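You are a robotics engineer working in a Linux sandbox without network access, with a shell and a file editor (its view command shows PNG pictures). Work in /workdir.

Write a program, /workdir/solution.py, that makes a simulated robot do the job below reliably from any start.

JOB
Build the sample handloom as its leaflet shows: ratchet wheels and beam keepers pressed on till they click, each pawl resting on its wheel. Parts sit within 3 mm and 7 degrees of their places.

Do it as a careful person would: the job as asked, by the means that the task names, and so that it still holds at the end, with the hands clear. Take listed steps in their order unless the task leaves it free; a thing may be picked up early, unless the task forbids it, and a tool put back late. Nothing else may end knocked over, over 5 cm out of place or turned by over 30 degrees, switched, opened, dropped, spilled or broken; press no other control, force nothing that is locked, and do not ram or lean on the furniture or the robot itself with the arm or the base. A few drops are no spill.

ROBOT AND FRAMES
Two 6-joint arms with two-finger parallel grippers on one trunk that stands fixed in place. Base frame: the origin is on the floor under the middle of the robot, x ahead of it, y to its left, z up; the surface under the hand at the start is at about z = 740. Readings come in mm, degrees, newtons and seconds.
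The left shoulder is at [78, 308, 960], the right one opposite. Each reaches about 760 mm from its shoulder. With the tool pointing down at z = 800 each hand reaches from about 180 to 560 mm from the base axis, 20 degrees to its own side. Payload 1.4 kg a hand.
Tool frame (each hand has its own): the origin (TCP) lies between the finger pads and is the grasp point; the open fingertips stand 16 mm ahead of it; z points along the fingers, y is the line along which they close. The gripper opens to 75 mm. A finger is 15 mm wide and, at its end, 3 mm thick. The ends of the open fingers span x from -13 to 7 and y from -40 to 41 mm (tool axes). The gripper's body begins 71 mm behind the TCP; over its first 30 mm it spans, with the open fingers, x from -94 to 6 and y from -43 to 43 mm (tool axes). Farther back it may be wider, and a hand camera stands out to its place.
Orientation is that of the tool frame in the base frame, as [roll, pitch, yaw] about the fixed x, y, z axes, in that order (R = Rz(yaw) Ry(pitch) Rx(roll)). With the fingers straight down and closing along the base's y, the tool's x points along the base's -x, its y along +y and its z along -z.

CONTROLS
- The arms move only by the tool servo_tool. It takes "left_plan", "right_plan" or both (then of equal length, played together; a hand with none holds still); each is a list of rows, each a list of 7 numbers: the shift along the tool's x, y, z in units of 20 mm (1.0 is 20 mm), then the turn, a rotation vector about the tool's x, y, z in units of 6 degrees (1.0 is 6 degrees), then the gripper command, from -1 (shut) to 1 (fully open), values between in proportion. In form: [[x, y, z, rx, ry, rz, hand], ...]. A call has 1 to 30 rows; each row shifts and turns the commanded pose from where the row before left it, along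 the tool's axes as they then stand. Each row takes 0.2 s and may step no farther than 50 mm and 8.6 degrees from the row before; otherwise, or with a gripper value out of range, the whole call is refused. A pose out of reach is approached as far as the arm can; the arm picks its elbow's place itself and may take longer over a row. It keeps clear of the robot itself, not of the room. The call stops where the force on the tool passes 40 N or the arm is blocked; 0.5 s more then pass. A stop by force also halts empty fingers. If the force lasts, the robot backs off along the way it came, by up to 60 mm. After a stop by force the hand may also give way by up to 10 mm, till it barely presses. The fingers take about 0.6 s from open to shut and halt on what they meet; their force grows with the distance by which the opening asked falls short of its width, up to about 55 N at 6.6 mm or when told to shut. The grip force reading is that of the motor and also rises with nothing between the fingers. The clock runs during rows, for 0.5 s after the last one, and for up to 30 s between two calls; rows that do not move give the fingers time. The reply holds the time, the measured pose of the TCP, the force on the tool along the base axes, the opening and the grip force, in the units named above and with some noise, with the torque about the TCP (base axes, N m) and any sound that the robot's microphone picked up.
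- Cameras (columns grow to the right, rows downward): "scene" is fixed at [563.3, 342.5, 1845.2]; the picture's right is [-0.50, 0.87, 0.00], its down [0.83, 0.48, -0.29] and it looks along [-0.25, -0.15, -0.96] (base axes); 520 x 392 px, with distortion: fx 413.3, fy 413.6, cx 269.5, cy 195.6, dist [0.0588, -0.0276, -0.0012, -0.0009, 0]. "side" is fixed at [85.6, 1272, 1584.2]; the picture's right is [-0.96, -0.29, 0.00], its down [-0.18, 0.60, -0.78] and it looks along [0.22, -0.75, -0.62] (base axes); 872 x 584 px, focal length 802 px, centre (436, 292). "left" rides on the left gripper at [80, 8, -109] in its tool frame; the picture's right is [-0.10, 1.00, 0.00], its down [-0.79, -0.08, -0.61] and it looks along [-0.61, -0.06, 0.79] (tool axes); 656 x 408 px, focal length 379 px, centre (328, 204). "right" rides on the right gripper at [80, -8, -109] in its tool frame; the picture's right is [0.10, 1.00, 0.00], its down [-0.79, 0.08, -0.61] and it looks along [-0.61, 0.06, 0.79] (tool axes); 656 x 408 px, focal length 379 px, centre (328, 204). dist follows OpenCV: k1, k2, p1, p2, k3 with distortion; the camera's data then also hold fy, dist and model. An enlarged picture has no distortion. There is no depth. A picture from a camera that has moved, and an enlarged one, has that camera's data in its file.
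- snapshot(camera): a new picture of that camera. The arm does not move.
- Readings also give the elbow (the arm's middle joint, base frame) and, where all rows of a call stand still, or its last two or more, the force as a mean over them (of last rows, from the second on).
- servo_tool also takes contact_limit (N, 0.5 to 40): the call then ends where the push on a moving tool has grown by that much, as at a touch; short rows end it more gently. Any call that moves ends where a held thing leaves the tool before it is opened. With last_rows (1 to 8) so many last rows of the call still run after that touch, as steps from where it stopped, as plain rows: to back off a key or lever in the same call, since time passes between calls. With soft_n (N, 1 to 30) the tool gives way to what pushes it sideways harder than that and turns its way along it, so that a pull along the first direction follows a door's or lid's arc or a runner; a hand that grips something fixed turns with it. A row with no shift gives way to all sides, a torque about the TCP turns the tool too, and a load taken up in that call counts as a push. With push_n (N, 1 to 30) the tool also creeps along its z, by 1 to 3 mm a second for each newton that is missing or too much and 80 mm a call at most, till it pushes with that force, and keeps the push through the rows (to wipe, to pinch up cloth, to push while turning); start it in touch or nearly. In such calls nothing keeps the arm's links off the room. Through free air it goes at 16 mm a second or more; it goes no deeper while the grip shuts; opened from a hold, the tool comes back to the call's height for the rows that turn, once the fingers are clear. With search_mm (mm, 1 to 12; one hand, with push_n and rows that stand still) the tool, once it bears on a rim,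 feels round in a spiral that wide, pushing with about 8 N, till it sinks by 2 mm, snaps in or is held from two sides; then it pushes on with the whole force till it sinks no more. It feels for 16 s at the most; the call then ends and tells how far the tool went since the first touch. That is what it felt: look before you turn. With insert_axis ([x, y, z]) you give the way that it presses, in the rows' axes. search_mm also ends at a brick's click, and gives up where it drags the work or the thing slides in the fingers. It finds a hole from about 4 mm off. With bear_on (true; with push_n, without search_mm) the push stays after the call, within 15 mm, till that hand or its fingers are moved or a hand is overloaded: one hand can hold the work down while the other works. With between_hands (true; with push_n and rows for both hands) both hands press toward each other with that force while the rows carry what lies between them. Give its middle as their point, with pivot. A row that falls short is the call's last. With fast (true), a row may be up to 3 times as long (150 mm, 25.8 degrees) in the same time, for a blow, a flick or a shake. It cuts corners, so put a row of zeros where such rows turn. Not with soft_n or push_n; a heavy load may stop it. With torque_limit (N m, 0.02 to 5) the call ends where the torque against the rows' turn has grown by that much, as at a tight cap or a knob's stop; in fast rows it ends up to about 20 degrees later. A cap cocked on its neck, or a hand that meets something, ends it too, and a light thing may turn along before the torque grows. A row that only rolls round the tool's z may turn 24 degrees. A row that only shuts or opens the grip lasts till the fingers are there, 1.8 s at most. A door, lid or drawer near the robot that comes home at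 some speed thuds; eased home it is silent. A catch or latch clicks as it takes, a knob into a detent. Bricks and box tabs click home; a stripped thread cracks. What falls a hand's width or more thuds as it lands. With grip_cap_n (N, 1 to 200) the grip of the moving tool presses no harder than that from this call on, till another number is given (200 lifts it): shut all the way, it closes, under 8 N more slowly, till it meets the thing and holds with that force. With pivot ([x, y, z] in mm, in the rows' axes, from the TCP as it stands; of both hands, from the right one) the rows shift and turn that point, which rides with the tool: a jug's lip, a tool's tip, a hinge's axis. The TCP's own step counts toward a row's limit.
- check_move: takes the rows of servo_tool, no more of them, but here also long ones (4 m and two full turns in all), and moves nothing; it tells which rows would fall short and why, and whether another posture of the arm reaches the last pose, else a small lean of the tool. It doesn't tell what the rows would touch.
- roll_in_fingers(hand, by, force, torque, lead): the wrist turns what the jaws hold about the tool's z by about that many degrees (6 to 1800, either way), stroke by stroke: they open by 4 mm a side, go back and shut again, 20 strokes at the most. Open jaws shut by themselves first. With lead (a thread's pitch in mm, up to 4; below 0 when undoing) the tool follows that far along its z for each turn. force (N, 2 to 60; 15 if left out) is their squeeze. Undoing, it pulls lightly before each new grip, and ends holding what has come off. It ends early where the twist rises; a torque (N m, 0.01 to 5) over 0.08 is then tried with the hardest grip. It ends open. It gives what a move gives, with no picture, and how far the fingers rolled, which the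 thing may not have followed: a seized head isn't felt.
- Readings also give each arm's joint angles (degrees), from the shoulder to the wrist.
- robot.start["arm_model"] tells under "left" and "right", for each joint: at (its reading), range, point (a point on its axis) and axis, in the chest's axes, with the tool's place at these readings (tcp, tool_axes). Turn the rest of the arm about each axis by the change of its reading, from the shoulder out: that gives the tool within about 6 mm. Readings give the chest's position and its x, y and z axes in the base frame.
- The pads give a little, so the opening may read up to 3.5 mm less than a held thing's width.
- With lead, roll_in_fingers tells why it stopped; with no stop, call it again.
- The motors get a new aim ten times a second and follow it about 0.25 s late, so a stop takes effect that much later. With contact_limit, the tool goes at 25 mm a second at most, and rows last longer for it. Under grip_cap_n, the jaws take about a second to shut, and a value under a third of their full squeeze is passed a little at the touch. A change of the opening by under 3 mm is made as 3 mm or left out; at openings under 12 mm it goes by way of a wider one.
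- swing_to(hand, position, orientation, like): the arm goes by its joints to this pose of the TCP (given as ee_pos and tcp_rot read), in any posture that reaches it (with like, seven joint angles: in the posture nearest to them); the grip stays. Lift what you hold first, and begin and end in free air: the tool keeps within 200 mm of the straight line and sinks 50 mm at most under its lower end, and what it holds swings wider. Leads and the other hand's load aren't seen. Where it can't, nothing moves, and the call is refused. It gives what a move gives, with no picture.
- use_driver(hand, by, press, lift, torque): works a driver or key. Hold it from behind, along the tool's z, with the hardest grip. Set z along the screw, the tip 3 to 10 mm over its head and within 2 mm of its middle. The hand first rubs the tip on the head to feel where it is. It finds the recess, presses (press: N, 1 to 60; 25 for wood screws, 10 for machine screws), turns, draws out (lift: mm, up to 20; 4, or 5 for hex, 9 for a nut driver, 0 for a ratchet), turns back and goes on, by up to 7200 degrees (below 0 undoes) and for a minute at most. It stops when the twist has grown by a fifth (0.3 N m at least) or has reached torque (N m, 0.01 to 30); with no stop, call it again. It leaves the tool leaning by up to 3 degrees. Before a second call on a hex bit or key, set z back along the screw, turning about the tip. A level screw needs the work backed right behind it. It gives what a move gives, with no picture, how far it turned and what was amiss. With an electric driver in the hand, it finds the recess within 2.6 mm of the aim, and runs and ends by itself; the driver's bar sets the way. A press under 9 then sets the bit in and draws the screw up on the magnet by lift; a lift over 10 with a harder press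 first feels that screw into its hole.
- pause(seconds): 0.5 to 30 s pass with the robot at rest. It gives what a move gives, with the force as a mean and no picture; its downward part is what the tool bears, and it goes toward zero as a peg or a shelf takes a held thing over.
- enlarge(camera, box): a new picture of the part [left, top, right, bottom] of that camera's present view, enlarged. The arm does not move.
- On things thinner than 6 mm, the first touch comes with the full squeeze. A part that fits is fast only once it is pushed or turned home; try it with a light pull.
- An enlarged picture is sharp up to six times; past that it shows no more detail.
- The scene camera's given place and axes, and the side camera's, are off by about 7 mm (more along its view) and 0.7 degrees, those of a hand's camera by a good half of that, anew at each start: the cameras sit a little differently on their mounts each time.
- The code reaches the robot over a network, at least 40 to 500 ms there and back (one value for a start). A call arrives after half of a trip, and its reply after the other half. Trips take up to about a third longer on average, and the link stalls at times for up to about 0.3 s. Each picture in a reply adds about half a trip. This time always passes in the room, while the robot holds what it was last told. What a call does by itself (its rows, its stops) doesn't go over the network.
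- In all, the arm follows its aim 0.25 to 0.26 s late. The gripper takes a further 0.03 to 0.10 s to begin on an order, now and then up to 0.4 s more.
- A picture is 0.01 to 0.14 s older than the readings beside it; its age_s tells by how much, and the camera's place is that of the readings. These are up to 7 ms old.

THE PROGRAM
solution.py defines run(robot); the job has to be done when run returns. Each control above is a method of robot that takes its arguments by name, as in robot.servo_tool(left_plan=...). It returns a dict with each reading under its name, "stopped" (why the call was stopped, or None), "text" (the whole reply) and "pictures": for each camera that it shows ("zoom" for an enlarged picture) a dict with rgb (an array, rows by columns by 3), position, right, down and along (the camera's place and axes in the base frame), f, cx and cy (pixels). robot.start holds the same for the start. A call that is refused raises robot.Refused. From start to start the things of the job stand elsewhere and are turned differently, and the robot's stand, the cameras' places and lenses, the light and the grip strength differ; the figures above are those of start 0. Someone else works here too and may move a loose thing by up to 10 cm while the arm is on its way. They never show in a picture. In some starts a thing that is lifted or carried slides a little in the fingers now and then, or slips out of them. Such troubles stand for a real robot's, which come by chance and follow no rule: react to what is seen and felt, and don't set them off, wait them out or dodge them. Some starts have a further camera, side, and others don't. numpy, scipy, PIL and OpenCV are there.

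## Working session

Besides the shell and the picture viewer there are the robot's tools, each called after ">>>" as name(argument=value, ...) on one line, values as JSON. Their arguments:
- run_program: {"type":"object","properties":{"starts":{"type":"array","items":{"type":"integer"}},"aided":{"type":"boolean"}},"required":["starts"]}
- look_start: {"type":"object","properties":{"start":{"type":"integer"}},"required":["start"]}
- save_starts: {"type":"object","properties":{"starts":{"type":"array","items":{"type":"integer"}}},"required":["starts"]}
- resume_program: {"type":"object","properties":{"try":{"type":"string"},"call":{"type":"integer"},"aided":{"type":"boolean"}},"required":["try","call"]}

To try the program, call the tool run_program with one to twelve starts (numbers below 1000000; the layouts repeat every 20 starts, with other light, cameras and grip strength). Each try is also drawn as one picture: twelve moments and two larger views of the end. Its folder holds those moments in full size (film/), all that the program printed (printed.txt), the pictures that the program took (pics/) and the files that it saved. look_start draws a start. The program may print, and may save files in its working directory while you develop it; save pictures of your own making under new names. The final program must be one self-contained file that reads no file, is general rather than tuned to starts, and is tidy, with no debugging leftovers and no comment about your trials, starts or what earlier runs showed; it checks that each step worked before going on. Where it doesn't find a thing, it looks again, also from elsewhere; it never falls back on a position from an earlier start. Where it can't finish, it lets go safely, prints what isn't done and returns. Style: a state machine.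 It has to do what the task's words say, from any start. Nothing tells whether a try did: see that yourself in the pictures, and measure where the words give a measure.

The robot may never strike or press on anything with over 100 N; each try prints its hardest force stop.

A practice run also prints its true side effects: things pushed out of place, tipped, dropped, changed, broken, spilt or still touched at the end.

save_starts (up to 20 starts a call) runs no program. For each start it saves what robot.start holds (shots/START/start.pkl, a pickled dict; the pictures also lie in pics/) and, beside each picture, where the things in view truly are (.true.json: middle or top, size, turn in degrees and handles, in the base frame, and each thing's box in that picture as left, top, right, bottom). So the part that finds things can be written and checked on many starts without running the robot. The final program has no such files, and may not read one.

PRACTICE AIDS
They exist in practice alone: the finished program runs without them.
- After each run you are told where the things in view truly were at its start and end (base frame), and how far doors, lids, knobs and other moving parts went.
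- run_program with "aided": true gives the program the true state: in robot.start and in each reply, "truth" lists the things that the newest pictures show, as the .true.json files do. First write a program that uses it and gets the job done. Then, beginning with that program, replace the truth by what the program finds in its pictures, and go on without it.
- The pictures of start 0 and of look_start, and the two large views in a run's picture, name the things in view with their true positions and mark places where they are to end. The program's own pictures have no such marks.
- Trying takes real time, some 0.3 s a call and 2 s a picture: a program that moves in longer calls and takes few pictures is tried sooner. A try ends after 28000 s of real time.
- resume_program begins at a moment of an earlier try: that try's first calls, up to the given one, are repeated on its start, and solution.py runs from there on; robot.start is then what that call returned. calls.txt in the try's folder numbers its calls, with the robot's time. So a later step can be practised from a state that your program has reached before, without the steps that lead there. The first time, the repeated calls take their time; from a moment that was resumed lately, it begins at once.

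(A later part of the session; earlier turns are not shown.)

View /workdir/runs/054_start153/film.png

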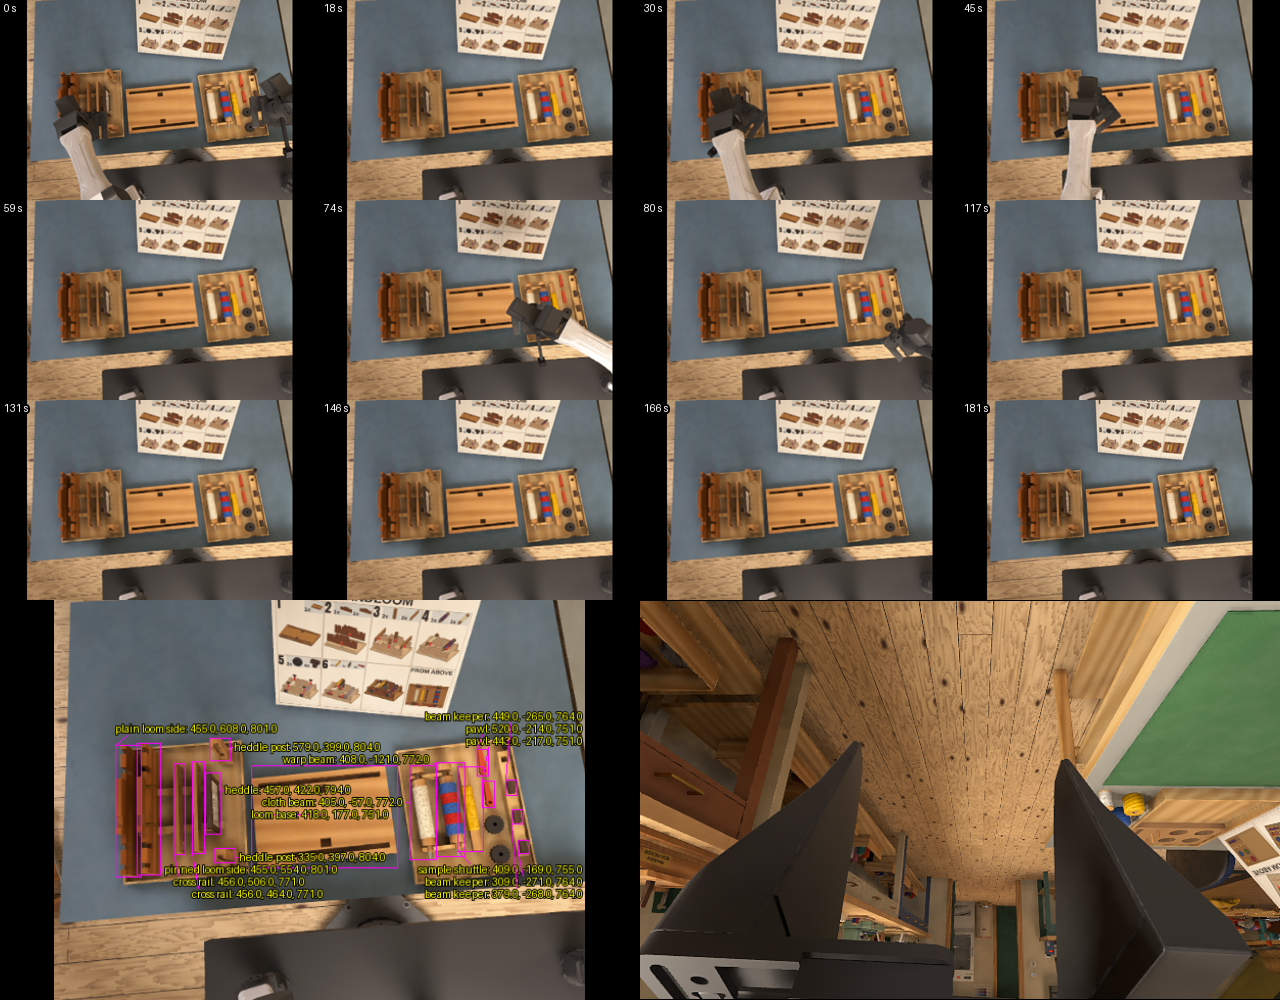

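```bash
cd /workdir && wc -l src/* && cat src/g_world.py
```

```text
    11 src/0_head.py
   213 src/a_geom.py
   142 src/b_models.py
   350 src/c_vision.py
   276 src/d_arm.py
   121 src/e_plan.py
   395 src/f_loom.py
   418 src/g_world.py
   773 src/h_build.py
  2699 total
# ---------------------------------------------------------------- what is where

class World:
    """The arms and the things as far as they are known, and the ways of looking at them."""

    def __init__(self, robot):
        self.robot = robot
        self.arms = [Arm(robot, name) for name in ('left', 'right')]
        self.trunk = Thing('trunk', TRUNK, pose())
        self.things = [Thing('table', SHAPES['table'], flat(0, 0, TABLE)), self.trunk, Thing('shoulders', SHOULDERS, pose())]
        self.overhead, self.built, self.anchors = None, {}, {}

    def named(self, name):
        return [t for t in self.things if t.name == name]

    @property
    def base(self):
        return self.named('base')[0]

    @property
    def holders(self):
        return [t for t in self.things if t.name in FLOORS]

    def riders(self, holder):
        return [holder] + [t for t in self.things if t.holder is holder]

    def other(self, arm):
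        return next(a for a in self.arms if a is not arm)

    def nearest(self, point):
        return min(self.arms, key=lambda arm: np.linalg.norm(arm.nominal[:3, 3] - point))

    def holder_under(self, part):
        """The tray or base that a part lies on, if any."""
        return next((t for t in self.holders
                     if (np.abs(apply(inv(t.T) @ part.T, part.shape.middle) - t.shape.middle)
                         < (t.shape.high - t.shape.low) / 2)[:2].all()), None)

    def build_in(self, part, seat):
        self.built[part], part.T, part.holder = seat, self.base.T @ seat, self.base

    def bodies(self):
        return [t for arm in self.arms for t in arm.body()]

    def mover(self, arm, opening=None):
        things = self.things + self.other(arm).body()
        return Mover(arm, things, max(arm.opening, arm.asked) if opening is None else opening, arm.load, arm.grip)

    def travel(self, arm, q):
        arm.watching = False
        arm.play(self.mover(arm).rows(arm.aim, q))
        if apart(arm.tool, arm.aimed)[0] > 12:
            arm.aim = arm.q

    def reach(self, arm, tool):
        """Takes the tool from anywhere to a pose in free air."""
        arm.local = np.eye(4)
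        q = arm.joints(tool)
        if not np.isfinite(strain(q)):
            raise Setback('out of reach')
        self.travel(arm, q)

    def park(self, arm):
        arm.local = np.eye(4)
        if np.abs(arm.aim - arm.parked).max() > 1:
            self.travel(arm, arm.parked)

    def zoomed(self, camera, T, point=None, size=None):
        """A view from a camera at T: all of it, or the part that is size mm high round a point."""
        whole = View(self.robot.start['pictures'][camera], T)
        middle, extent = whole.size / 2, whole.size
        if point is not None:
            middle, depth = whole.project(point)
            extent = whole.size * np.clip(size * whole.f / depth / whole.size[1], 1 / 6, 1)
        corner = np.clip(middle - extent / 2, 0, whole.size - extent)
        reply = self.robot.enlarge(camera=camera, box=np.r_[corner, corner + extent].round().astype(int).tolist())
        return View(reply['pictures']['zoom'], T)

    def sliding(self, holder, shift, degrees):
        return Freedom(self.riders(holder), apply(holder.T, holder.shape.middle), (shift, shift, 0), (0, 0, degrees))

    def unseen(self, things):
        """All that may hide some things from above."""
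        return [t for t in self.things if t not in things] + self.bodies()

    def locate(self, view, holder, centre, span, yaws):
        """Looks for a tray, the base or the leaflet, with what it holds, up to span from centre."""
        things, level, options = self.riders(holder), TABLE - holder.shape.low[2], []
        group, known = [(t.shape, inv(holder.T) @ t.T) for t in things], self.unseen(things)

        def put(T):
            for thing, (_, local) in zip(things, group):
                thing.T = T @ local
        taken = [apply(t.T, t.shape.middle) for t in self.holders if t is not holder]
        found = [T for _, T in hunt(view, group, known, (*centre, level), span, 8, yaws, 24)
                 if all(np.linalg.norm((apply(T, holder.shape.middle) - point)[:2]) > 200 for point in taken)]
        before = holder.T
        for T in found[:4]:
            put(hunt(view, group, known, T[:3, 3], (60, 60), 4, heading(T) + np.arange(-8, 9, 2), 1)[0][1])
            fit = Fit([view], things, known + things, [Freedom(things, holder.T[:3, 3], (8, 8, 0), (0, 0, 2)),
                                                       Freedom(things, holder.T[:3, 3], (0, 0, 6), (0.6, 0.6, 0))], 24)
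            if fit.support[holder] > 0.4:
                options.append((fit.score, flat(*holder.T[:2, 3], level, heading(holder.T))))
        put(max(options, key=lambda option: option[0], default=(0, before))[1])
        if not options:
            raise Setback(f'the {holder.name} is not to be seen')

    def survey(self):
        """Finds the big things in the picture from above, and that camera's true pose with them."""
        del self.things[3:]
        self.overhead = camera_pose(self.robot.start['pictures']['scene'])
        whole = self.zoomed('scene', self.overhead)
        for name, yaws in (('fittings tray', range(0, 360, 8)), ('base', range(0, 180, 8)),
                           ('frame tray', range(0, 360, 8)), ('leaflet', range(-48, 49, 8))):
            holder = Thing(name, SHAPES[name], pose())
            self.things += [holder] + [Thing(kind, SHAPES[kind], T, holder) for kind, T in PACKING.get(name, [])]
            self.locate(whole, holder, (520, 250), (350, 750), yaws)
        views = [whole] + [self.zoomed('scene', self.overhead, apply(t.T, t.shape.middle), 380) for t in self.holders]
        big, middle = self.holders + self.named('leaflet'), self.base.T[:3, 3]
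        freedoms = [Freedom(views + self.things[3:], middle, (12, 12, 0), (0, 0, 0.7)),
                    Freedom(views, middle, (0, 0, 10), (0.7, 0.7, 0))]
        Fit(views, big + [self.trunk], self.things + self.bodies(), freedoms + [self.sliding(t, 4, 1) for t in big], 64)
        self.overhead, self.anchors = whole.T, {t: t.T for t in self.holders}

    def refit(self, holder):
        """Looks from above where a tray or the base stands now."""
        for _ in range(2):
            view = self.zoomed('scene', self.overhead, apply(holder.T, holder.shape.middle), 420)
            fit = Fit([view], self.riders(holder), self.things + self.bodies(), [self.sliding(holder, 5, 1.5)], 48)
            self.anchors[holder] = holder.T
            if fit.support[holder] > 0.6:
                return
            for arm in self.arms:
                self.park(arm)
            self.locate(self.zoomed('scene', self.overhead), holder, holder.T[:2, 3], (250, 250),
                        heading(holder.T) + np.arange(-64, 65, 8))

    def vantage(self, arm, point, bearing, slope, distance):
        """The tool pose from which the hand's camera sees a point past the fingers; bearing is from the arm's foot."""
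        x, y = point[:2] - arm.nominal[:2, 3]
        R = turn(Z, math.degrees(math.atan2(y, x)) + bearing) @ turn(Y, slope - 69) @ DOWN
        return pose(point - R @ (distance * turn(Y, -21) @ Z + arm.mount[:3, 3]), R)

    @staticmethod
    def find_mount(arm, pictures):
        """Finds where the camera sits on the hand by the fingers in some of its pictures."""
        fingers, nominal = [Thing('finger', shape, T[0]) for shape, T in hand_pieces(pose()[None], arm.opening)[:3]], arm.nominal_mount
        for spread in (1, 2):
            views = [View(picture, nominal) for picture in pictures]
            freedom = Freedom(views, nominal[:3, 3], spread * np.array((2.7, 2.7, 7)), 0.25, nominal[:3, :3])
            if min(Fit(views, fingers[:2], fingers, [freedom], 64 * spread ** 2).support.values()) > 0.65:
                arm.mount = views[0].T
                return

    def calibrate(self, arm):
        """Finds an arm's errors by how its camera sees the things from several postures, each unlike those before."""
        tray = self.named('frame tray' if arm.side > 0 else 'fittings tray')[0]
        near, far, pictures, postures = apply(tray.T, tray.shape.middle), self.base.T[:3, 3], [], []
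        stands = itertools.product((0, 40, -40, 75, -75), (55, 72, 42), (0.5, 0.0, 1.0), (400, 480))
        shots = np.array([self.vantage(arm, near + share * (far - near), bearing, slope, distance)
                          for bearing, slope, share, distance in stands])
        arm.forget()
        while len(arm.sightings) < 6 and len(pictures) < 10:
            qs = arm.joints(shots)
            qs = qs[strain(qs) < 3]
            lower = arm.joints(shifted(arm.links(qs)[3], (20, 0, -45)))
            qs = qs[self.mover(arm).room(np.where(np.isfinite(lower), lower, qs)) > 15]
            if not len(qs):
                break
            postures.append(max(qs, key=lambda q: min([40, *(np.abs(q - other).max() for other in postures)])))
            self.travel(arm, postures[-1])
            pictures.append(self.robot.snapshot(camera=arm.name)['pictures'][arm.name])
            self.find_mount(arm, pictures)
            view = View(pictures[-1], arm.tool @ arm.mount)
            riding = self.riding(arm, view)
            seen = self.holders + [t for t in self.things if t.name.endswith(('side', 'beam'))]
            fit = Fit([view], seen, self.things + riding.members[1:] + self.other(arm).body(), [riding], 100, 150)
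            if fit.share(seen) > 0.5:
                arm.learn(view.T, riding.basis @ fit.spread @ riding.basis.T)
        if len(arm.sightings) < 3 or arm.mount is arm.nominal_mount:
            raise Setback(f'the {arm.name} camera does not show the things')

    @staticmethod
    def riding(arm, view):
        """The freedom of a hand's camera, with all that rides with it."""
        freedom = Freedom([view] + arm.body()[:3] + ([arm.load] if arm.load else []), arm.tool[:3, 3], 1, 1)
        freedom.basis = arm.camera_doubt()
        return freedom.since(arm.camera(arm.q, arm.errors))

    def watch(self, arm, point, things, eye, slopes=(12, 25, 38, 52, 68), nearest=250, margin=23.0, avoiding=()):
        """Brings a free hand to where its camera shows some things round a point, from another side than an eye."""
        arm.local, arm.watching, options = np.eye(4), False, []
        screens, sight = self.things + self.other(arm).body(), unit(point - eye)
        stands = itertools.product(range(-100, 101, 20), slopes, np.arange(nearest, 680, 78))
        qs = arm.joints(np.array([self.vantage(arm, point, *stand) for stand in stands]))
        qs = qs[strain(qs) < 2]
        rooms = Mover(arm, [*screens, *avoiding], OPEN).room(qs, 24.0) if len(qs) else []
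        points = [apply(t.T, t.shape.points) for t in things]
        points = [p[np.argsort(np.linalg.norm(p - point, axis=1))[:360:8]] for p in points]
        for q, room in ((q, room) for q, room in zip(qs, rooms) if room > margin):
            lens = (arm.links(q)[3, 0] @ arm.mount)[:3, 3]
            seen = [(cast(lens, p - lens, screens, lambda t: t.shape.fringe)[0] > 0.997).mean() + 0.02 for p in points]
            across = np.linalg.norm(np.cross(unit(point - lens), sight))
            cost = 1 + strain(q) + np.abs(q - arm.aim).max() / 200 + (24 - room) / 10
            options.append((seen[0] * np.mean(seen[1:] or 1) * across / cost, q))
        if options:
            self.travel(arm, max(options, key=lambda option: option[0])[1])
            arm.watching = True
            if arm.asked < OPEN:
                arm.jaws(OPEN)

    def show(self, point, thing, eye=None):
        """Has one hand watch a thing round a point, with the other one parked. Tells which, if either can."""
        for arm in (self.nearest(point), self.other(self.nearest(point))):
            self.park(self.other(arm))
            self.watch(arm, point, [thing], self.overhead[:3, 3] if eye is None else eye, (35, 45, 55, 68),
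                       max(250, 2.8 * thing.shape.reach), 12.0)
            if arm.watching:
                return arm
        return None

    def play(self):
        """Puts the built parts back in their seats, and tells their freedoms in them."""
        axes, freedoms = self.base.T[:3, :3], []
        for part, seat in self.built.items():
            part.T = self.base.T @ seat
            freedoms.append(Freedom([part], part.T[:3, 3], *PLAY[part.name.split()[-1]], axes))
        rocking = [t for t in self.built if not t.name.endswith(('side', 'post', 'heddle'))]
        return freedoms + [Freedom(rocking, self.base.T[:3, 3], (0, 1.5, 0), 0, axes)]

    @staticmethod
    def slipping(arm, slack):
        """Puts a hand's load flush with the pads, and tells its freedom to slide on them by about slack mm."""
        tool, slipped = arm.tool, untwist(arm.grip @ inv(arm.flush), np.zeros(3)) * (1, 0, 1, 0, 1, 0)
        arm.load.T = tool @ twist(slipped, np.zeros(3)) @ arm.flush
        along_x, _, along_z = slack + 0.012 * np.ptp(apply(arm.grip, arm.load.shape.corners), axis=0)
        return Freedom([arm.load], tool[:3, 3], (along_x, 0.4, along_z), (0.5, 2 * slack, 0.5), tool[:3, :3])

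    def look(self, arm, parts=(), freedoms=(), starts=12, close=None, slack=1.5):
        """Fits the trays, the loom, the hand's load and some more parts to a picture from the hand.

        The part close is also looked at from above, and by the other hand if that is watching."""
        views, other = [View(self.robot.snapshot(camera=arm.name)['pictures'][arm.name], arm.tool @ arm.mount)], self.other(arm)
        riding, steady = self.riding(arm, views[0]), [*self.holders, *self.built]
        placing = [riding] + [self.sliding(t, 1.5, 0.4).since(self.anchors[t]) for t in self.holders]
        if close:
            field = apply(close.T, close.shape.middle), close.shape.reach + 170
            views.append(self.zoomed('scene', self.overhead, *field))
            if other.watching:
                views.append(self.zoomed(other.name, other.tool @ other.mount, *field))
                placing.append(self.riding(other, views[-1]))
        freedoms = [*placing, *freedoms, *self.play()] + ([self.slipping(arm, slack)] if arm.load else [])
        parts = list(dict.fromkeys(filter(None, [*parts, *steady, arm.load])))
        scene = self.things + riding.members[1:4] + arm.body()[3:] + other.body()
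        fit = Fit(views, parts, scene, freedoms, starts, 160)
        seen = sum(fit.count[t] for t in steady)
        if fit.share(steady) < 0.58 and seen > 30:
            for freedom in placing:
                freedom.basis = 3 * freedom.basis
            fit = Fit(views, parts, scene, freedoms, 64, 160)
        if close:
            self.anchors.update({t: t.T for t in self.holders if fit.shares(t, 50).get(views[1], 0) > 0.6})
        elif fit.share(steady) > 0.65 and seen > 120 and arm.unfamiliar:
            arm.learn(views[0].T, riding.basis @ fit.spread[:6, :6] @ riding.basis.T)
        for seeing, view in zip((arm, other), views[::2]):
            seeing.local = view.T @ inv(seeing.camera(seeing.q, seeing.errors))
        if arm.load:
            arm.grip = inv(arm.tool) @ arm.load.T
        return fit


class Search:
    """Finds a part anew that is not where it was thought to be."""

    TILE, LIKELY, ENOUGH, SURE = 240.0, 0.45, 0.57, 0.72

    def __init__(self, world, part, misses):
        """misses holds the points at which it was found before, to no avail. A long part may have pushed others aside."""
        self.world, self.part, self.shape, self.misses = world, part, part.shape, misses
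        self.known, self.last = [t for t in world.things if t is not part], part.T
        self.middle, self.long = np.r_[apply(part.T, self.shape.middle)[:2], TABLE + 15], self.shape.reach > 50
        fixed = [*world.things[:3], *world.holders, *world.built, *world.named(part.name)]
        self.bearing, self.firm = Obstacles(self.known), Obstacles([t for t in self.known if t in fixed or not self.long])
        self.ups = np.array([(T @ alike)[2, :3] for T in rests_of(part.name) for alike in kind_of(part.name).alike])
        self.packed = [t.T @ T for t in world.holders for kind, T in PACKING.get(t.name, []) if kind == part.name]

    def doubt(self, point):
        """Grows for each miss at a point, and far from the trays, the base and where the part was last."""
        far = min(np.linalg.norm(point - self.middle), *(t.shape.depth(apply(inv(t.T), [point]))[0] for t in self.world.holders))
        return 0.08 * sum(np.linalg.norm(point - miss) < 12 for miss in self.misses) + max(far - 50, 0) / 400

    def from_above(self, point, size):
        for arm in self.world.arms:
            self.world.park(arm)
        view = self.world.zoomed('scene', self.world.overhead, point, size)
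        view.screens = self.world.bodies()
        return view

    def from_hand(self, point, size, eye=None):
        arm = self.world.show(point, Thing(self.part.name, self.shape, pose(point - self.shape.middle)), eye)
        if not arm:
            return None
        self.world.look(arm, starts=24)
        view = self.world.zoomed(arm.name, arm.tool @ arm.mount, point, size)
        view.screens = arm.body()[:3]
        return view

    def guesses(self, seeing, centre):
        """The likeliest poses at which the part lies round centre, with their scores."""
        view = seeing(centre, self.TILE + 2.2 * self.shape.reach)
        if not view:
            return
        clues = Clues(view, self.known, self.shape, centre, 0.55 * self.TILE)
        for R in attitudes(self.part.name, False):
            chart = clues.chart(R)
            ray, height = clues.ray(chart), -((self.shape.corners - self.shape.middle) @ R[2]).min()
            point = view.eye + ray * (min(cast(view.eye, ray[None], self.known)[0][0], 2000) + height / min(ray[2], -0.1))
            if np.linalg.norm(point - centre) < self.TILE:
                yield chart.max() - self.doubt(point), pose(point - R @ self.shape.middle, R)

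    def candidates(self, views, point):
        """Some poses round a point, unlike each other, that agree with the views."""
        shape, span = self.shape, 21 + self.shape.reach / 8
        clues = [Clues(view, self.known, shape, point, 1.5 * span) for view in views]
        grid = point + span * np.array(list(itertools.product(np.linspace(-1, 1, 19), repeat=3)))
        grid = grid[grid[:, 2] > TABLE + 3]
        cells, Rs, found, poses = [c.cells(grid) for c in clues], attitudes(self.part.name, True), [], []
        for R in Rs[np.argsort([-clues[0].chart(R).max() for R in Rs])[:400]]:
            scores = sum(c.chart(R)[where] for c, where in zip(clues, cells))
            found.append((scores.max(), pose(grid[scores.argmax()] - R @ shape.middle, R)))
        for _, T in sorted(found, key=lambda option: -option[0]):
            if len(poses) < 10 and all(shape.depth(apply(inv(T) @ other, shape.corners)).max() > 3 for other in poses):
                poses.append(T)
        return poses

    def freedom(self):
        half = (self.shape.high - self.shape.low) / 2
        return Freedom([self.part], apply(self.part.T, self.shape.middle), 2.5, 180 / np.sqrt(half @ half - half ** 2), self.part.T[:3, :3])

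    def polish(self, views, T, jolt=0.0):
        """Fits the part to the views, from about the pose T. Tells how well it fits and rests on things, and its pose."""
        part, cameras = self.part, [view.T for view in views]
        part.T = T
        self.freedom().move(jolt * np.ones(6))
        fit = Fit(views, [part], self.world.things, [self.freedom()] + [Freedom([v], v.eye, 0.8, 0) for v in views[1:]], 16, 140)
        shares = [marks.agreement for marks in fit.marks if len(marks.trust) > 8]
        for view, camera in zip(views, cameras):
            view.T = camera
        packed = any(apart(T, part.T)[0] < 4 for T in self.packed)
        gap, room = (0 if packed else things.room([(self.shape, part.T[None])], 30.0)[0] for things in (self.bearing, self.firm))
        resting = 0.02 * np.sign((self.ups @ part.T[2, :3]).max() - 0.98) - max((gap - 2) / 25, (-room - 2) / 10, 0)
        return sum(shares) / max(len(shares), 2) + resting, part.T

    def evidence(self, views, T):
        """How many more of the part's edge points find an edge than do not, with the part at a pose."""
        self.part.T, cameras = T, [view.T for view in views]
        fit = Fit(views, [self.part], self.world.things, [Freedom([v], v.eye, 0.5, 0) for v in views], 4, 2000)
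        for view, camera in zip(views, cameras):
            view.T = camera
        return (2 * fit.support[self.part] - 1) * fit.count[self.part]

    def right_way_round(self, views, T):
        """Only its ends, a groove or a notch tell some poses of a long part from each other. Tells the best, with its score."""
        flips, length = (pose(), pose(2 * self.shape.middle[2] * Z) @ spun(Y, 180)), np.argmax(self.shape.high - self.shape.low)
        twins = [spun(Z, degrees) @ flip for degrees in range(0, 360, 90) for flip in flips]
        slides = [pose(mm * np.eye(3)[length]) for mm in range(-18, 19, 6)]
        for changes in (slides, twins, slides):
            options = [self.polish(views, T @ change) for change in changes]
            least = max(score for score, _ in options) - 0.2
            options = [self.polish(views, T) for score, T in options if score > least]
            score, T = max(options, key=lambda option: self.evidence(views, option[1]))
        return score, T @ flips[int(self.part.name == 'heddle' and T[2, 2] < 0)]

    def identify(self, views, guess):
        """The best of the poses round a guess, with its score."""
        packed = [T for T in self.packed if apart(T, guess)[0] < 30]
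        options = [self.polish(views, T) for T in [guess, *packed, *self.candidates(views, apply(guess, self.shape.middle))]]
        rng = np.random.default_rng(0)
        for k in range(18):
            options.sort(key=lambda option: -option[0])
            options.append(self.polish(views, options[k % 3][1], rng.normal(size=6) * (k > 2)))
        score, T = max(options, key=lambda option: option[0])
        if self.long:
            score, T = self.right_way_round(views, T)
        return score - self.doubt(apply(T, self.shape.middle)), T

    def examine(self, guess):
        """Looks at a place from above, and with a hand from two sides. A long part may bridge things, and so lie higher."""
        if self.long:
            poses = line(guess, shifted(guess, 120 * unit(self.world.overhead[:3, 3] - guess[:3, 3])), 4.0)
            guess = poses[np.argmax(self.bearing.room([(self.shape, poses)]) > -2)]
        point, size, self.part.T = apply(guess, self.shape.middle), 2 * self.shape.reach + 80, guess
        views = [self.from_above(point, size)]
        for _ in range(2):
            views += filter(None, [self.from_hand(point, size, views[-1].eye)])
        return self.identify(views, guess) if len(views) > 1 else (0.0, guess)

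    def run(self):
        """Looks round where the part was last, then all over the table, and at last with the hands. Tells whether it found it."""
        world, across = self.world, unit(np.cross(self.world.overhead[:3, 0], Z))
        tiles = [self.middle + self.TILE * (i * across + j * np.cross(across, Z)) for i in range(-5, 6) for j in range(-5, 6)]
        tiles = sorted((p for p in tiles if p[0] > 80 and np.linalg.norm(p - world.nearest(p).nominal[:3, 3]) < 720),
                       key=lambda p: np.linalg.norm(p - self.middle))
        best, tried = (0.0, self.last), []
        guesses = [(np.inf, self.last)] if self.last[2, 3] < TABLE + 130 else []
        for seeing, centres in ((self.from_above, tiles[:1]), (self.from_above, tiles[1:]), (self.from_hand, tiles[:9])):
            guesses += [guess for centre in centres for guess in self.guesses(seeing, centre)]
            enough = len(tried) + (3 if len(centres) == 1 else 4)
            for score, T in sorted(guesses, key=lambda guess: -guess[0]):
                point = apply(T, self.shape.middle)
                fresh = all(np.linalg.norm(point - other) > 20 for other in tried)
                if fresh and score >= self.LIKELY and len(tried) < enough and best[0] < self.SURE:
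                    tried.append(point)
                    best = max(best, self.examine(T), key=lambda option: option[0])
            if best[0] > self.SURE:
                break
        self.part.T = best[1] if best[0] > self.ENOUGH else self.last
        return best[0] > self.ENOUGH
```

```bash
cd /workdir && cat src/c_vision.py
```

```text
# ---------------------------------------------------------------- seeing

class Thing:
    """A shape with a pose in the base frame; holder is the tray or base that it rests on."""

    def __init__(self, name, shape, T, holder=None):
        self.name, self.shape, self.T, self.holder = name, shape, T, holder


class View:
    """A picture with the pose T of its camera (x right, y down, z ahead). screens holds what hides things in it alone."""

    def __init__(self, picture, T):
        self.T, self.f, self.screens = T, picture['f'], []
        self.centre = np.array([picture['cx'], picture['cy']]) - 0.5
        self.rgb = cv2.GaussianBlur(picture['rgb'].astype(np.float32), (0, 0), 0.7)
        self.size = np.array(self.rgb.shape[1::-1])

    @property
    def eye(self):
        return self.T[:3, 3]

    def project(self, points):
        local = (np.asarray(points, float) - self.eye) @ self.T[:3, :3]
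        return self.centre + self.f * local[..., :2] / np.maximum(local[..., 2:], 1.0), local[..., 2]

    def rays(self, pixels):
        flat_part = (np.asarray(pixels, float) - self.centre) / self.f
        return np.concatenate([flat_part, np.ones_like(flat_part[..., :1])], -1) @ self.T[:3, :3].T

    def on_level(self, pixels, z):
        rays = self.rays(pixels)
        return self.eye + rays * (z - self.eye[2]) / rays[..., 2:]

    def shows(self, pixels, border=3):
        return ((pixels > border) & (pixels < self.size - 1 - border)).all(-1)

    def sample(self, pixels):
        return cv2.remap(self.rgb, pixels.astype(np.float32), None, cv2.INTER_LINEAR,
                         borderMode=cv2.BORDER_REPLICATE)


def cast(eye, rays, things, grow=lambda thing: 0.0):
    """For each ray: where it first meets one of the things, and the colour there."""
    nearest, colours = np.full(len(rays), np.inf), np.zeros(len(rays), int)
    ways = unit(rays)
    for thing in things:
        R = thing.T[:3, :3]
        local_eye = (eye - thing.T[:3, 3]) @ R
        to_middle = R @ (thing.shape.middle - local_eye)
        near = np.flatnonzero(to_middle @ to_middle - (ways @ to_middle) ** 2 < (thing.shape.reach + 3) ** 2)
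        if len(near):
            at, solid = thing.shape.hit(local_eye, rays[near] @ R, grow(thing))
            closer = (at < nearest[near]) & (at > 0)
            nearest[near[closer]] = at[closer]
            colours[near[closer]] = np.array([s.colour for s in thing.shape.solids])[solid[closer]]
    return nearest, colours


def chroma(rgb):
    """Hue and saturation as two numbers that shadows hardly change."""
    logs = np.log(rgb + 6.0)
    return logs[..., 1:] - logs[..., :1]


def likeness(rgb, colour):
    """From 0 to 1: how well rgb fits a colour of the palette."""
    model = PALETTE[colour]
    off = chroma(rgb) - model[..., :2]
    first = (off * model[..., 2:4]).sum(-1)
    second = (off * model[..., 4:6]).sum(-1)
    return np.exp(-0.5 * (first ** 2 + second ** 2))


def vote(rgb, colour):
    """The likeness of each pixel of a picture to a colour; a pale or a dark one must stand out as such, too."""
    light = np.log((rgb.mean(2) + 5) / (np.median(rgb.mean(2)) + 5))
    return likeness(rgb, colour) * (np.clip(4 * SHADES[colour] * light - 0.6, 0, 1) if colour in SHADES else 1)


class Freedom:
    """An uncertain motion of some things and views; each column of basis is one sigma of it."""

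    def __init__(self, members, pivot, shift, tilt, axes=np.eye(3)):
        self.members, self.pivot = list(members), np.array(pivot, float)
        sigmas = np.r_[np.broadcast_to(shift, 3), np.radians(np.broadcast_to(tilt, 3))]
        self.basis, self.moved = (np.kron(np.eye(2), axes) * sigmas)[:, sigmas > 0], np.zeros(6)

    def since(self, T):
        """Counts the motion from a pose of the first member."""
        self.moved = untwist(self.members[0].T @ inv(T), self.pivot)
        return self

    @property
    def amounts(self):
        return np.linalg.pinv(self.basis) @ self.moved

    def move(self, amounts):
        motion, self.moved = twist(self.basis @ amounts, self.pivot), self.moved + self.basis @ amounts
        for member in self.members:
            member.T = motion @ member.T

    def speeds(self, points):
        """How each point moves with each column: points by 3 by columns."""
        arms = (points - self.pivot)[:, None, :]
        return (self.basis[:3].T + np.cross(self.basis[3:].T, arms)).transpose(0, 2, 1)


class Marks:
    """Points on the edges of one thing that a view shows, and the edges found across them."""

    PEAKS = 6

    def __init__(self, view, thing, scene, most):
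        self.view, self.thing, self.scene = view, thing, scene + view.screens
        points, tangents = thing.shape.outline(apply(inv(thing.T), view.eye))
        points, tangents = apply(thing.T, points), tangents @ thing.T[:3, :3].T
        pixels, depth = view.project(points)
        ahead = view.project(points + 0.1 * tangents)[0] - pixels
        pace = np.linalg.norm(ahead, axis=1) * 10 * thing.shape.spacing
        keep = np.flatnonzero((depth > 40) & view.shows(pixels) & (pace > 0.25 * thing.shape.spacing * view.f / depth))
        keep = keep[(keep * 0.618034) % 1 < pace[keep] / 4]
        keep = keep[(keep * 0.414214) % 1 < 3 * most / max(len(keep), 1)]
        first = cast(view.eye, points[keep] - view.eye, self.scene, lambda t: -0.1 if t is thing else t.shape.fringe)[0]
        keep = keep[first > 1 - 1.0 / depth[keep]]
        keep = keep[(keep * 0.732051) % 1 < most / max(len(keep), 1)]
        self.points, self.pixels, self.depth = points[keep], pixels[keep], depth[keep]
        self.tangent = unit(ahead[keep]) if len(keep) else ahead[keep]
        self.normal = self.tangent[:, ::-1] * [-1, 1]
        self.noise = np.hypot(0.6, 0.2 * view.f / self.depth)

    def pull(self):
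        """Pixels across the edge for each mm that a point moves."""
        back = -(self.normal * (self.pixels - self.view.centre)).sum(1, keepdims=True)
        return np.hstack([self.normal * self.view.f, back]) / self.depth[:, None] @ self.view.T[:3, :3].T

    @property
    def agreement(self):
        """The share of the points that found an edge. The few across a long thing count as much as those along it."""
        found = self.normal[self.trust > 0.55]
        return np.trace(np.linalg.solve(self.normal.T @ self.normal + 4 * np.eye(2), found.T @ found)) / 2

    def slopes(self, freedoms):
        pull, columns = self.pull(), []
        for freedom in freedoms:
            sign = (self.thing in freedom.members) - (self.view in freedom.members)
            columns.append(sign * np.einsum('ni,nik->nk', pull, freedom.speeds(self.points)))
        return np.hstack(columns)

    def search(self, reach):
        """Finds the likeliest edges up to so many pixels to either side of each point."""
        view, reach = self.view, reach.astype(int)[:, None] + 4
        steps = np.arange(-reach.max(), reach.max() + 1)
        line = self.pixels[:, None] + steps[:, None] * self.normal[:, None]
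        rgb = sum(view.sample(line + k * self.tangent[:, None]) for k in (-3, -1, 1, 3)) / 4
        change = np.linalg.norm(rgb[:, 2:] - rgb[:, :-2], axis=2)
        strength = (change / (rgb[:, 1:-1].mean(2) + 30))[:, 2:-2]
        left, middle, right = change[:, 1:-3], change[:, 2:-2], change[:, 3:-1]
        weight = strength ** 2 / (strength ** 2 + 0.07 ** 2) * (0.7 + 0.3 * np.minimum(strength / 0.4, 1))
        weight *= (middle > left) & (middle >= right) & view.shows(line[:, 3:-3]) & (np.abs(steps[3:-3]) < reach - 2)
        self.sides = [cast(view.eye, view.rays(self.pixels + k * self.normal), self.scene)[1] for k in (-2.5, 2.5)]
        for colours, beside in zip(self.sides, (rgb[:, :-6], rgb[:, 6:])):
            weight *= 0.12 + 0.88 * likeness(beside, colours[:, None])
        offset = steps[3:-3] + 0.5 * (left - right) / np.minimum(left - 2 * middle + right, -1e-3)
        best = np.argsort(-weight * (1.3 - np.abs(steps[3:-3]) / reach), axis=1)[:, :self.PEAKS]
        self.offsets, self.weights = (np.take_along_axis(a, best, 1) for a in (offset, weight))


class Fit:
    """Moves the freedoms till the things' edges lie on the edges in the views.

    scene holds everything that may hide an edge; support tells afterwards, for each thing, the share
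    of its edge points that found an edge, and count how many of them were in view."""

    ALIKE = 5.0

    def __init__(self, views, things, scene, freedoms, starts=48, most=260):
        self.freedoms = freedoms
        self.cuts = np.cumsum([0] + [f.basis.shape[1] for f in freedoms])
        self.amounts, self.spread = np.concatenate([f.amounts for f in freedoms]), np.eye(self.cuts[-1])
        self.support, self.count, self.score = dict.fromkeys(things, 0.0), dict.fromkeys(things, 0), 0.0
        for scale, tries in ((1.0, starts), (0.25, starts // 4), (0.0, 0)):
            self.marks = [m for m in (Marks(v, t, scene, most) for v in views for t in things) if len(m.points)]
            if self.marks:
                self.settle(scale, tries + 1)

    def settle(self, scale, tries):
        slopes = [m.slopes(self.freedoms) for m in self.marks]
        for marks, J in zip(self.marks, slopes):
            doubt = np.linalg.norm(J, axis=1)
            marks.search(np.clip(3 * scale * np.maximum(doubt, np.percentile(doubt, 85)) + 4 * marks.noise.mean(), 5, 110))
        J = np.vstack(slopes)
        offsets, weights, noise = (np.concatenate([getattr(m, a) for m in self.marks]).astype(np.float32)
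                                   for a in ('offsets', 'weights', 'noise'))
        doubt = scale * np.linalg.norm(J, axis=1)

        def match(steps, width):
            miss = offsets - (steps @ J.T).astype(np.float32)[:, :, None]
            near = weights * np.exp(-0.5 * np.minimum((miss / width[:, None].astype(np.float32)) ** 2, 50))
            total = near.sum(2)
            merit = np.log1p(near.max(2) / 0.15).sum(1) / self.ALIKE - 0.5 * ((self.amounts + steps) ** 2).sum(1)
            return (near * miss).sum(2) / (total + 1e-9), total / (total + 0.15), merit

        steps = np.random.default_rng(0).normal(size=(8 * tries, J.shape[1])) * scale
        steps = steps[np.argsort(-match(steps, noise + 0.3 * doubt)[2])[:tries]]
        steps[0] = 0
        for stage, share in enumerate((0.35, 0.25, 0.18, 0.12, 0.08, 0.05, 0.03, 0.015, 0, 0, 0)):
            width = 1.3 * noise + share * doubt
            miss, trust, merit = match(steps, width)
            if stage in (4, 7):
                best = np.argsort(-merit)[:max(1, len(steps) // 2)]
                steps, miss, trust = steps[best], miss[best], trust[best]
            weighted = (trust / (self.ALIKE * (0.7 * width) ** 2))[:, None, :] * J.T
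            firm = weighted @ J + np.eye(J.shape[1])
            steps = steps + np.linalg.solve(firm, weighted @ miss[:, :, None] - (self.amounts + steps)[:, :, None])[..., 0]
        miss, trust, merit = match(steps, 1.3 * noise)
        best = merit.argmax()
        self.amounts, self.spread, self.score = self.amounts + steps[best], np.linalg.inv(firm[best]), merit[best]
        for freedom, amounts in zip(self.freedoms, np.split(steps[best], self.cuts[1:-1])):
            freedom.move(amounts)
        cuts = np.cumsum([len(m.points) for m in self.marks])[:-1]
        for marks, misses, trusts in zip(self.marks, np.split(miss[best], cuts), np.split(trust[best], cuts)):
            marks.miss, marks.trust = misses, trusts
        for thing in self.support:
            found = np.concatenate([m.trust > 0.55 for m in self.marks if m.thing is thing] + [[]])
            self.support[thing], self.count[thing] = found.sum() / max(len(found), 1), len(found)

    def hides(self, thing):
        """Whether too little of a thing is in view to tell anything by."""
        return self.count[thing] < 25

    def share(self, things):
        """The support of some things together."""
        return sum(self.support[t] * self.count[t] for t in things) / max(sum(self.count[t] for t in things), 1)

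    def shares(self, thing, least):
        """The support of a thing in each view that shows at least so many of its edge points."""
        return {m.view: (m.trust > 0.55).mean() for m in self.marks if m.thing is thing and len(m.trust) >= least}


def stencil(group, T, eye, level, cell, half):
    """The colours of a group of shapes at the pose T, as the eye sees them against a level, round T."""
    labels = np.zeros((2 * half + 1, 2 * half + 1), np.uint8)
    solids = [(apply(T @ local, s.corners), s.colour) for shape, local in group for s in shape.solids]
    for corners, colour in sorted(solids, key=lambda s: s[0][:, 2].max()):
        cells = ((eye + (corners - eye) * (level - eye[2]) / (corners[:, 2:] - eye[2]) - T[:3, 3])[:, :2] / cell + half)
        cv2.fillConvexPoly(labels, cv2.convexHull((cells * 8).astype(np.int32)), int(colour), shift=3)
    return labels


def hunt(view, group, screens, centre, span, cell, yaws, count):
    """Scores and poses of the likeliest places, by its colours, of a group of shapes that stands level.

    It is sought up to span from centre in x and y, wherever the screens don't hide the view."""
    corners = np.vstack([apply(local, shape.corners) for shape, local in group])
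    half = int(1.25 * np.linalg.norm(corners, axis=1).max() / cell) + 4
    level = centre[2] + corners[:, 2].mean()
    steps = [cell * np.arange(-n, n + 1) for n in (np.array(span) / cell).astype(int) + half]
    points = np.stack(np.broadcast_arrays(centre[0] + steps[0], centre[1] + steps[1][:, None], level), -1)
    pixels, depth = view.project(points)
    seen = view.shows(pixels) & (depth > 40)
    seen[seen] = cast(view.eye, points[seen] - view.eye, screens, lambda t: max(t.shape.fringe, 0))[0] > 1
    rgb = view.sample(pixels)
    colours = {s.colour for shape, _ in group for s in shape.solids} - {ANY, METAL}
    votes = {c: ((vote(rgb, c) - 0.4) * seen).astype(np.float32) for c in colours}
    found = []
    for yaw in yaws:
        labels = stencil(group, flat(*centre, yaw), view.eye, level, cell, half)
        rim = cv2.dilate(labels, np.ones((3, 3), np.uint8), iterations=3) * (labels == 0)
        score, total = 0.0, 0.0
        for colour in colours:
            for sign, cells in ((1, labels == colour), (-2, rim == colour)):
                if cells.any():
                    kernel = cells.astype(np.float32) * np.float32(sign / math.sqrt(cells.sum()))
                    score, total = score + cv2.matchTemplate(votes[colour], kernel, cv2.TM_CCORR), total + np.abs(kernel).sum()
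        peaks = np.argwhere(score >= cv2.dilate(score, np.ones((7, 7), np.uint8)))
        for i, j in peaks[np.argsort(-score[tuple(peaks.T)])[:count]]:
            found.append((2 * score[i, j] / total, flat(*points[i + half, j + half, :2], centre[2], yaw)))
    best = []
    for score, T in sorted(found, key=lambda f: -f[0]):
        if len(best) < count and all(apart(T, other)[0] > 6 * cell or apart(T, other)[1] > 40 for _, other in best):
            best.append((score, T))
    return best


class Clues:
    """What a view shows that the known things don't account for, as maps on a grid of cell pixels:
    one for the edges of each direction, and one for each colour."""

    WAYS, UNSEEN = 12, 0.25

    def __init__(self, view, known, shape, centre, span):
        """The shape will be sought up to span mm from centre."""
        self.view, self.shape, self.centre = view, shape, centre
        self.pixel, depth = view.project(centre)
        self.scale = view.f / depth
        self.cell = cell = max(2, round(self.scale * shape.reach / 45))
        x, y = (cv2.Sobel(view.rgb, cv2.CV_32F, k, 1 - k, scale=0.25) for k in (1, 0))
        cosine, sine = (x * x - y * y).sum(2), 2 * (x * y).sum(2)
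        sharp = np.clip((np.hypot(cosine, sine) ** 0.5 / (view.rgb.mean(2) + 30) - 0.06) / 0.1, 0, 1)
        ways = np.arctan2(sine, cosine)
        for marks in (Marks(view, thing, known, 9999) for thing in known):
            for ends in (marks.pixels[:, None] + marks.tangent[:, None] * [[-3], [3]]).round().astype(np.int32):
                cv2.line(sharp, *ends.tolist(), self.UNSEEN / 2, 5)
        near = np.ones((2 * cell + 1, 2 * cell + 1), np.uint8)
        maps = [cv2.dilate(sharp * np.clip(4 * np.cos(ways - 2 * math.pi * k / self.WAYS) - 2.6, 0, 1), near)[::cell, ::cell]
                for k in range(self.WAYS)]
        maps += [vote(view.rgb[::cell, ::cell], colour) for colour in range(len(PALETTE))]
        pixels = np.dstack(np.meshgrid(*[np.arange(0, n, cell) for n in view.size]))
        screens = [t for t in known + view.screens if t.name not in FLOORS and t.name != 'table']
        hidden = np.isfinite(cast(view.eye, view.rays(pixels.reshape(-1, 2)), screens, lambda t: t.shape.fringe)[0])
        maps = np.where(hidden.reshape(pixels.shape[:2]), self.UNSEEN, maps).astype(np.float32)
        self.span, extent = (int(size * self.scale / cell) + 1 for size in (span, 2 * shape.reach))
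        self.edge = self.span + extent + int(np.abs(self.pixel - np.clip(self.pixel, 0, view.size)).max() / cell) + 2
        self.maps = np.pad(maps, [(0, 0), (self.edge,) * 2, (self.edge,) * 2])

    def pattern(self, T):
        """The maps and the cells in which the shape shows at the pose T, each with its weight."""
        view, shape, eye = self.view, self.shape, apply(inv(T), self.view.eye)
        points, tangents = shape.outline(eye)
        rng = np.random.default_rng(0)
        some = rng.permutation(len(points))[:150]
        some = some[shape.hit(eye, points[some] - eye, -0.1)[0] > 0.997]
        rims = view.project(apply(T, points[some]))[0]
        dx, dy = (view.project(apply(T, points[some] + tangents[some]))[0] - rims).T
        ways = (np.arctan2(dx, -dy) * self.WAYS / math.pi).round().astype(int) % self.WAYS
        inner = rng.uniform(shape.low, shape.high, (60, 3))
        at, solids = shape.hit(eye, inner - eye, -1.0)
        colours = np.array([s.colour for s in shape.solids])[solids]
        keep = np.isfinite(at) & (colours != METAL)
        cells = np.vstack([rims, view.project(apply(T, inner[keep]))[0]]) / self.cell
        weights = np.r_[np.full(len(ways), 0.65 / max(len(ways), 1)), np.full(keep.sum(), 0.35 / max(keep.sum(), 1))]
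        return np.r_[ways, self.WAYS + colours[keep]], cells.round().astype(int), weights.astype(np.float32)

    def cells(self, points):
        """Where some points lie in a chart."""
        shifts = (self.view.project(points)[0] - self.pixel) / self.cell
        return tuple((shifts.round().astype(int).clip(-self.span, self.span) + self.span).T[::-1])

    def chart(self, R):
        """How well the shape shows, turned by R, with its middle in each cell round the centre."""
        ks, cells, weights = self.pattern(pose(self.centre - R @ self.shape.middle, R))
        size = 2 * self.span + 1
        return sum(weight * self.maps[k, i:i + size, j:j + size]
                   for k, (j, i), weight in zip(ks, cells + self.edge - self.span, weights))

    def ray(self, chart):
        """The ray through the best cell of a chart."""
        shift = np.array(np.unravel_index(chart.argmax(), chart.shape)[::-1]) - self.span
        return unit(self.view.rays(self.pixel + shift * self.cell))
```

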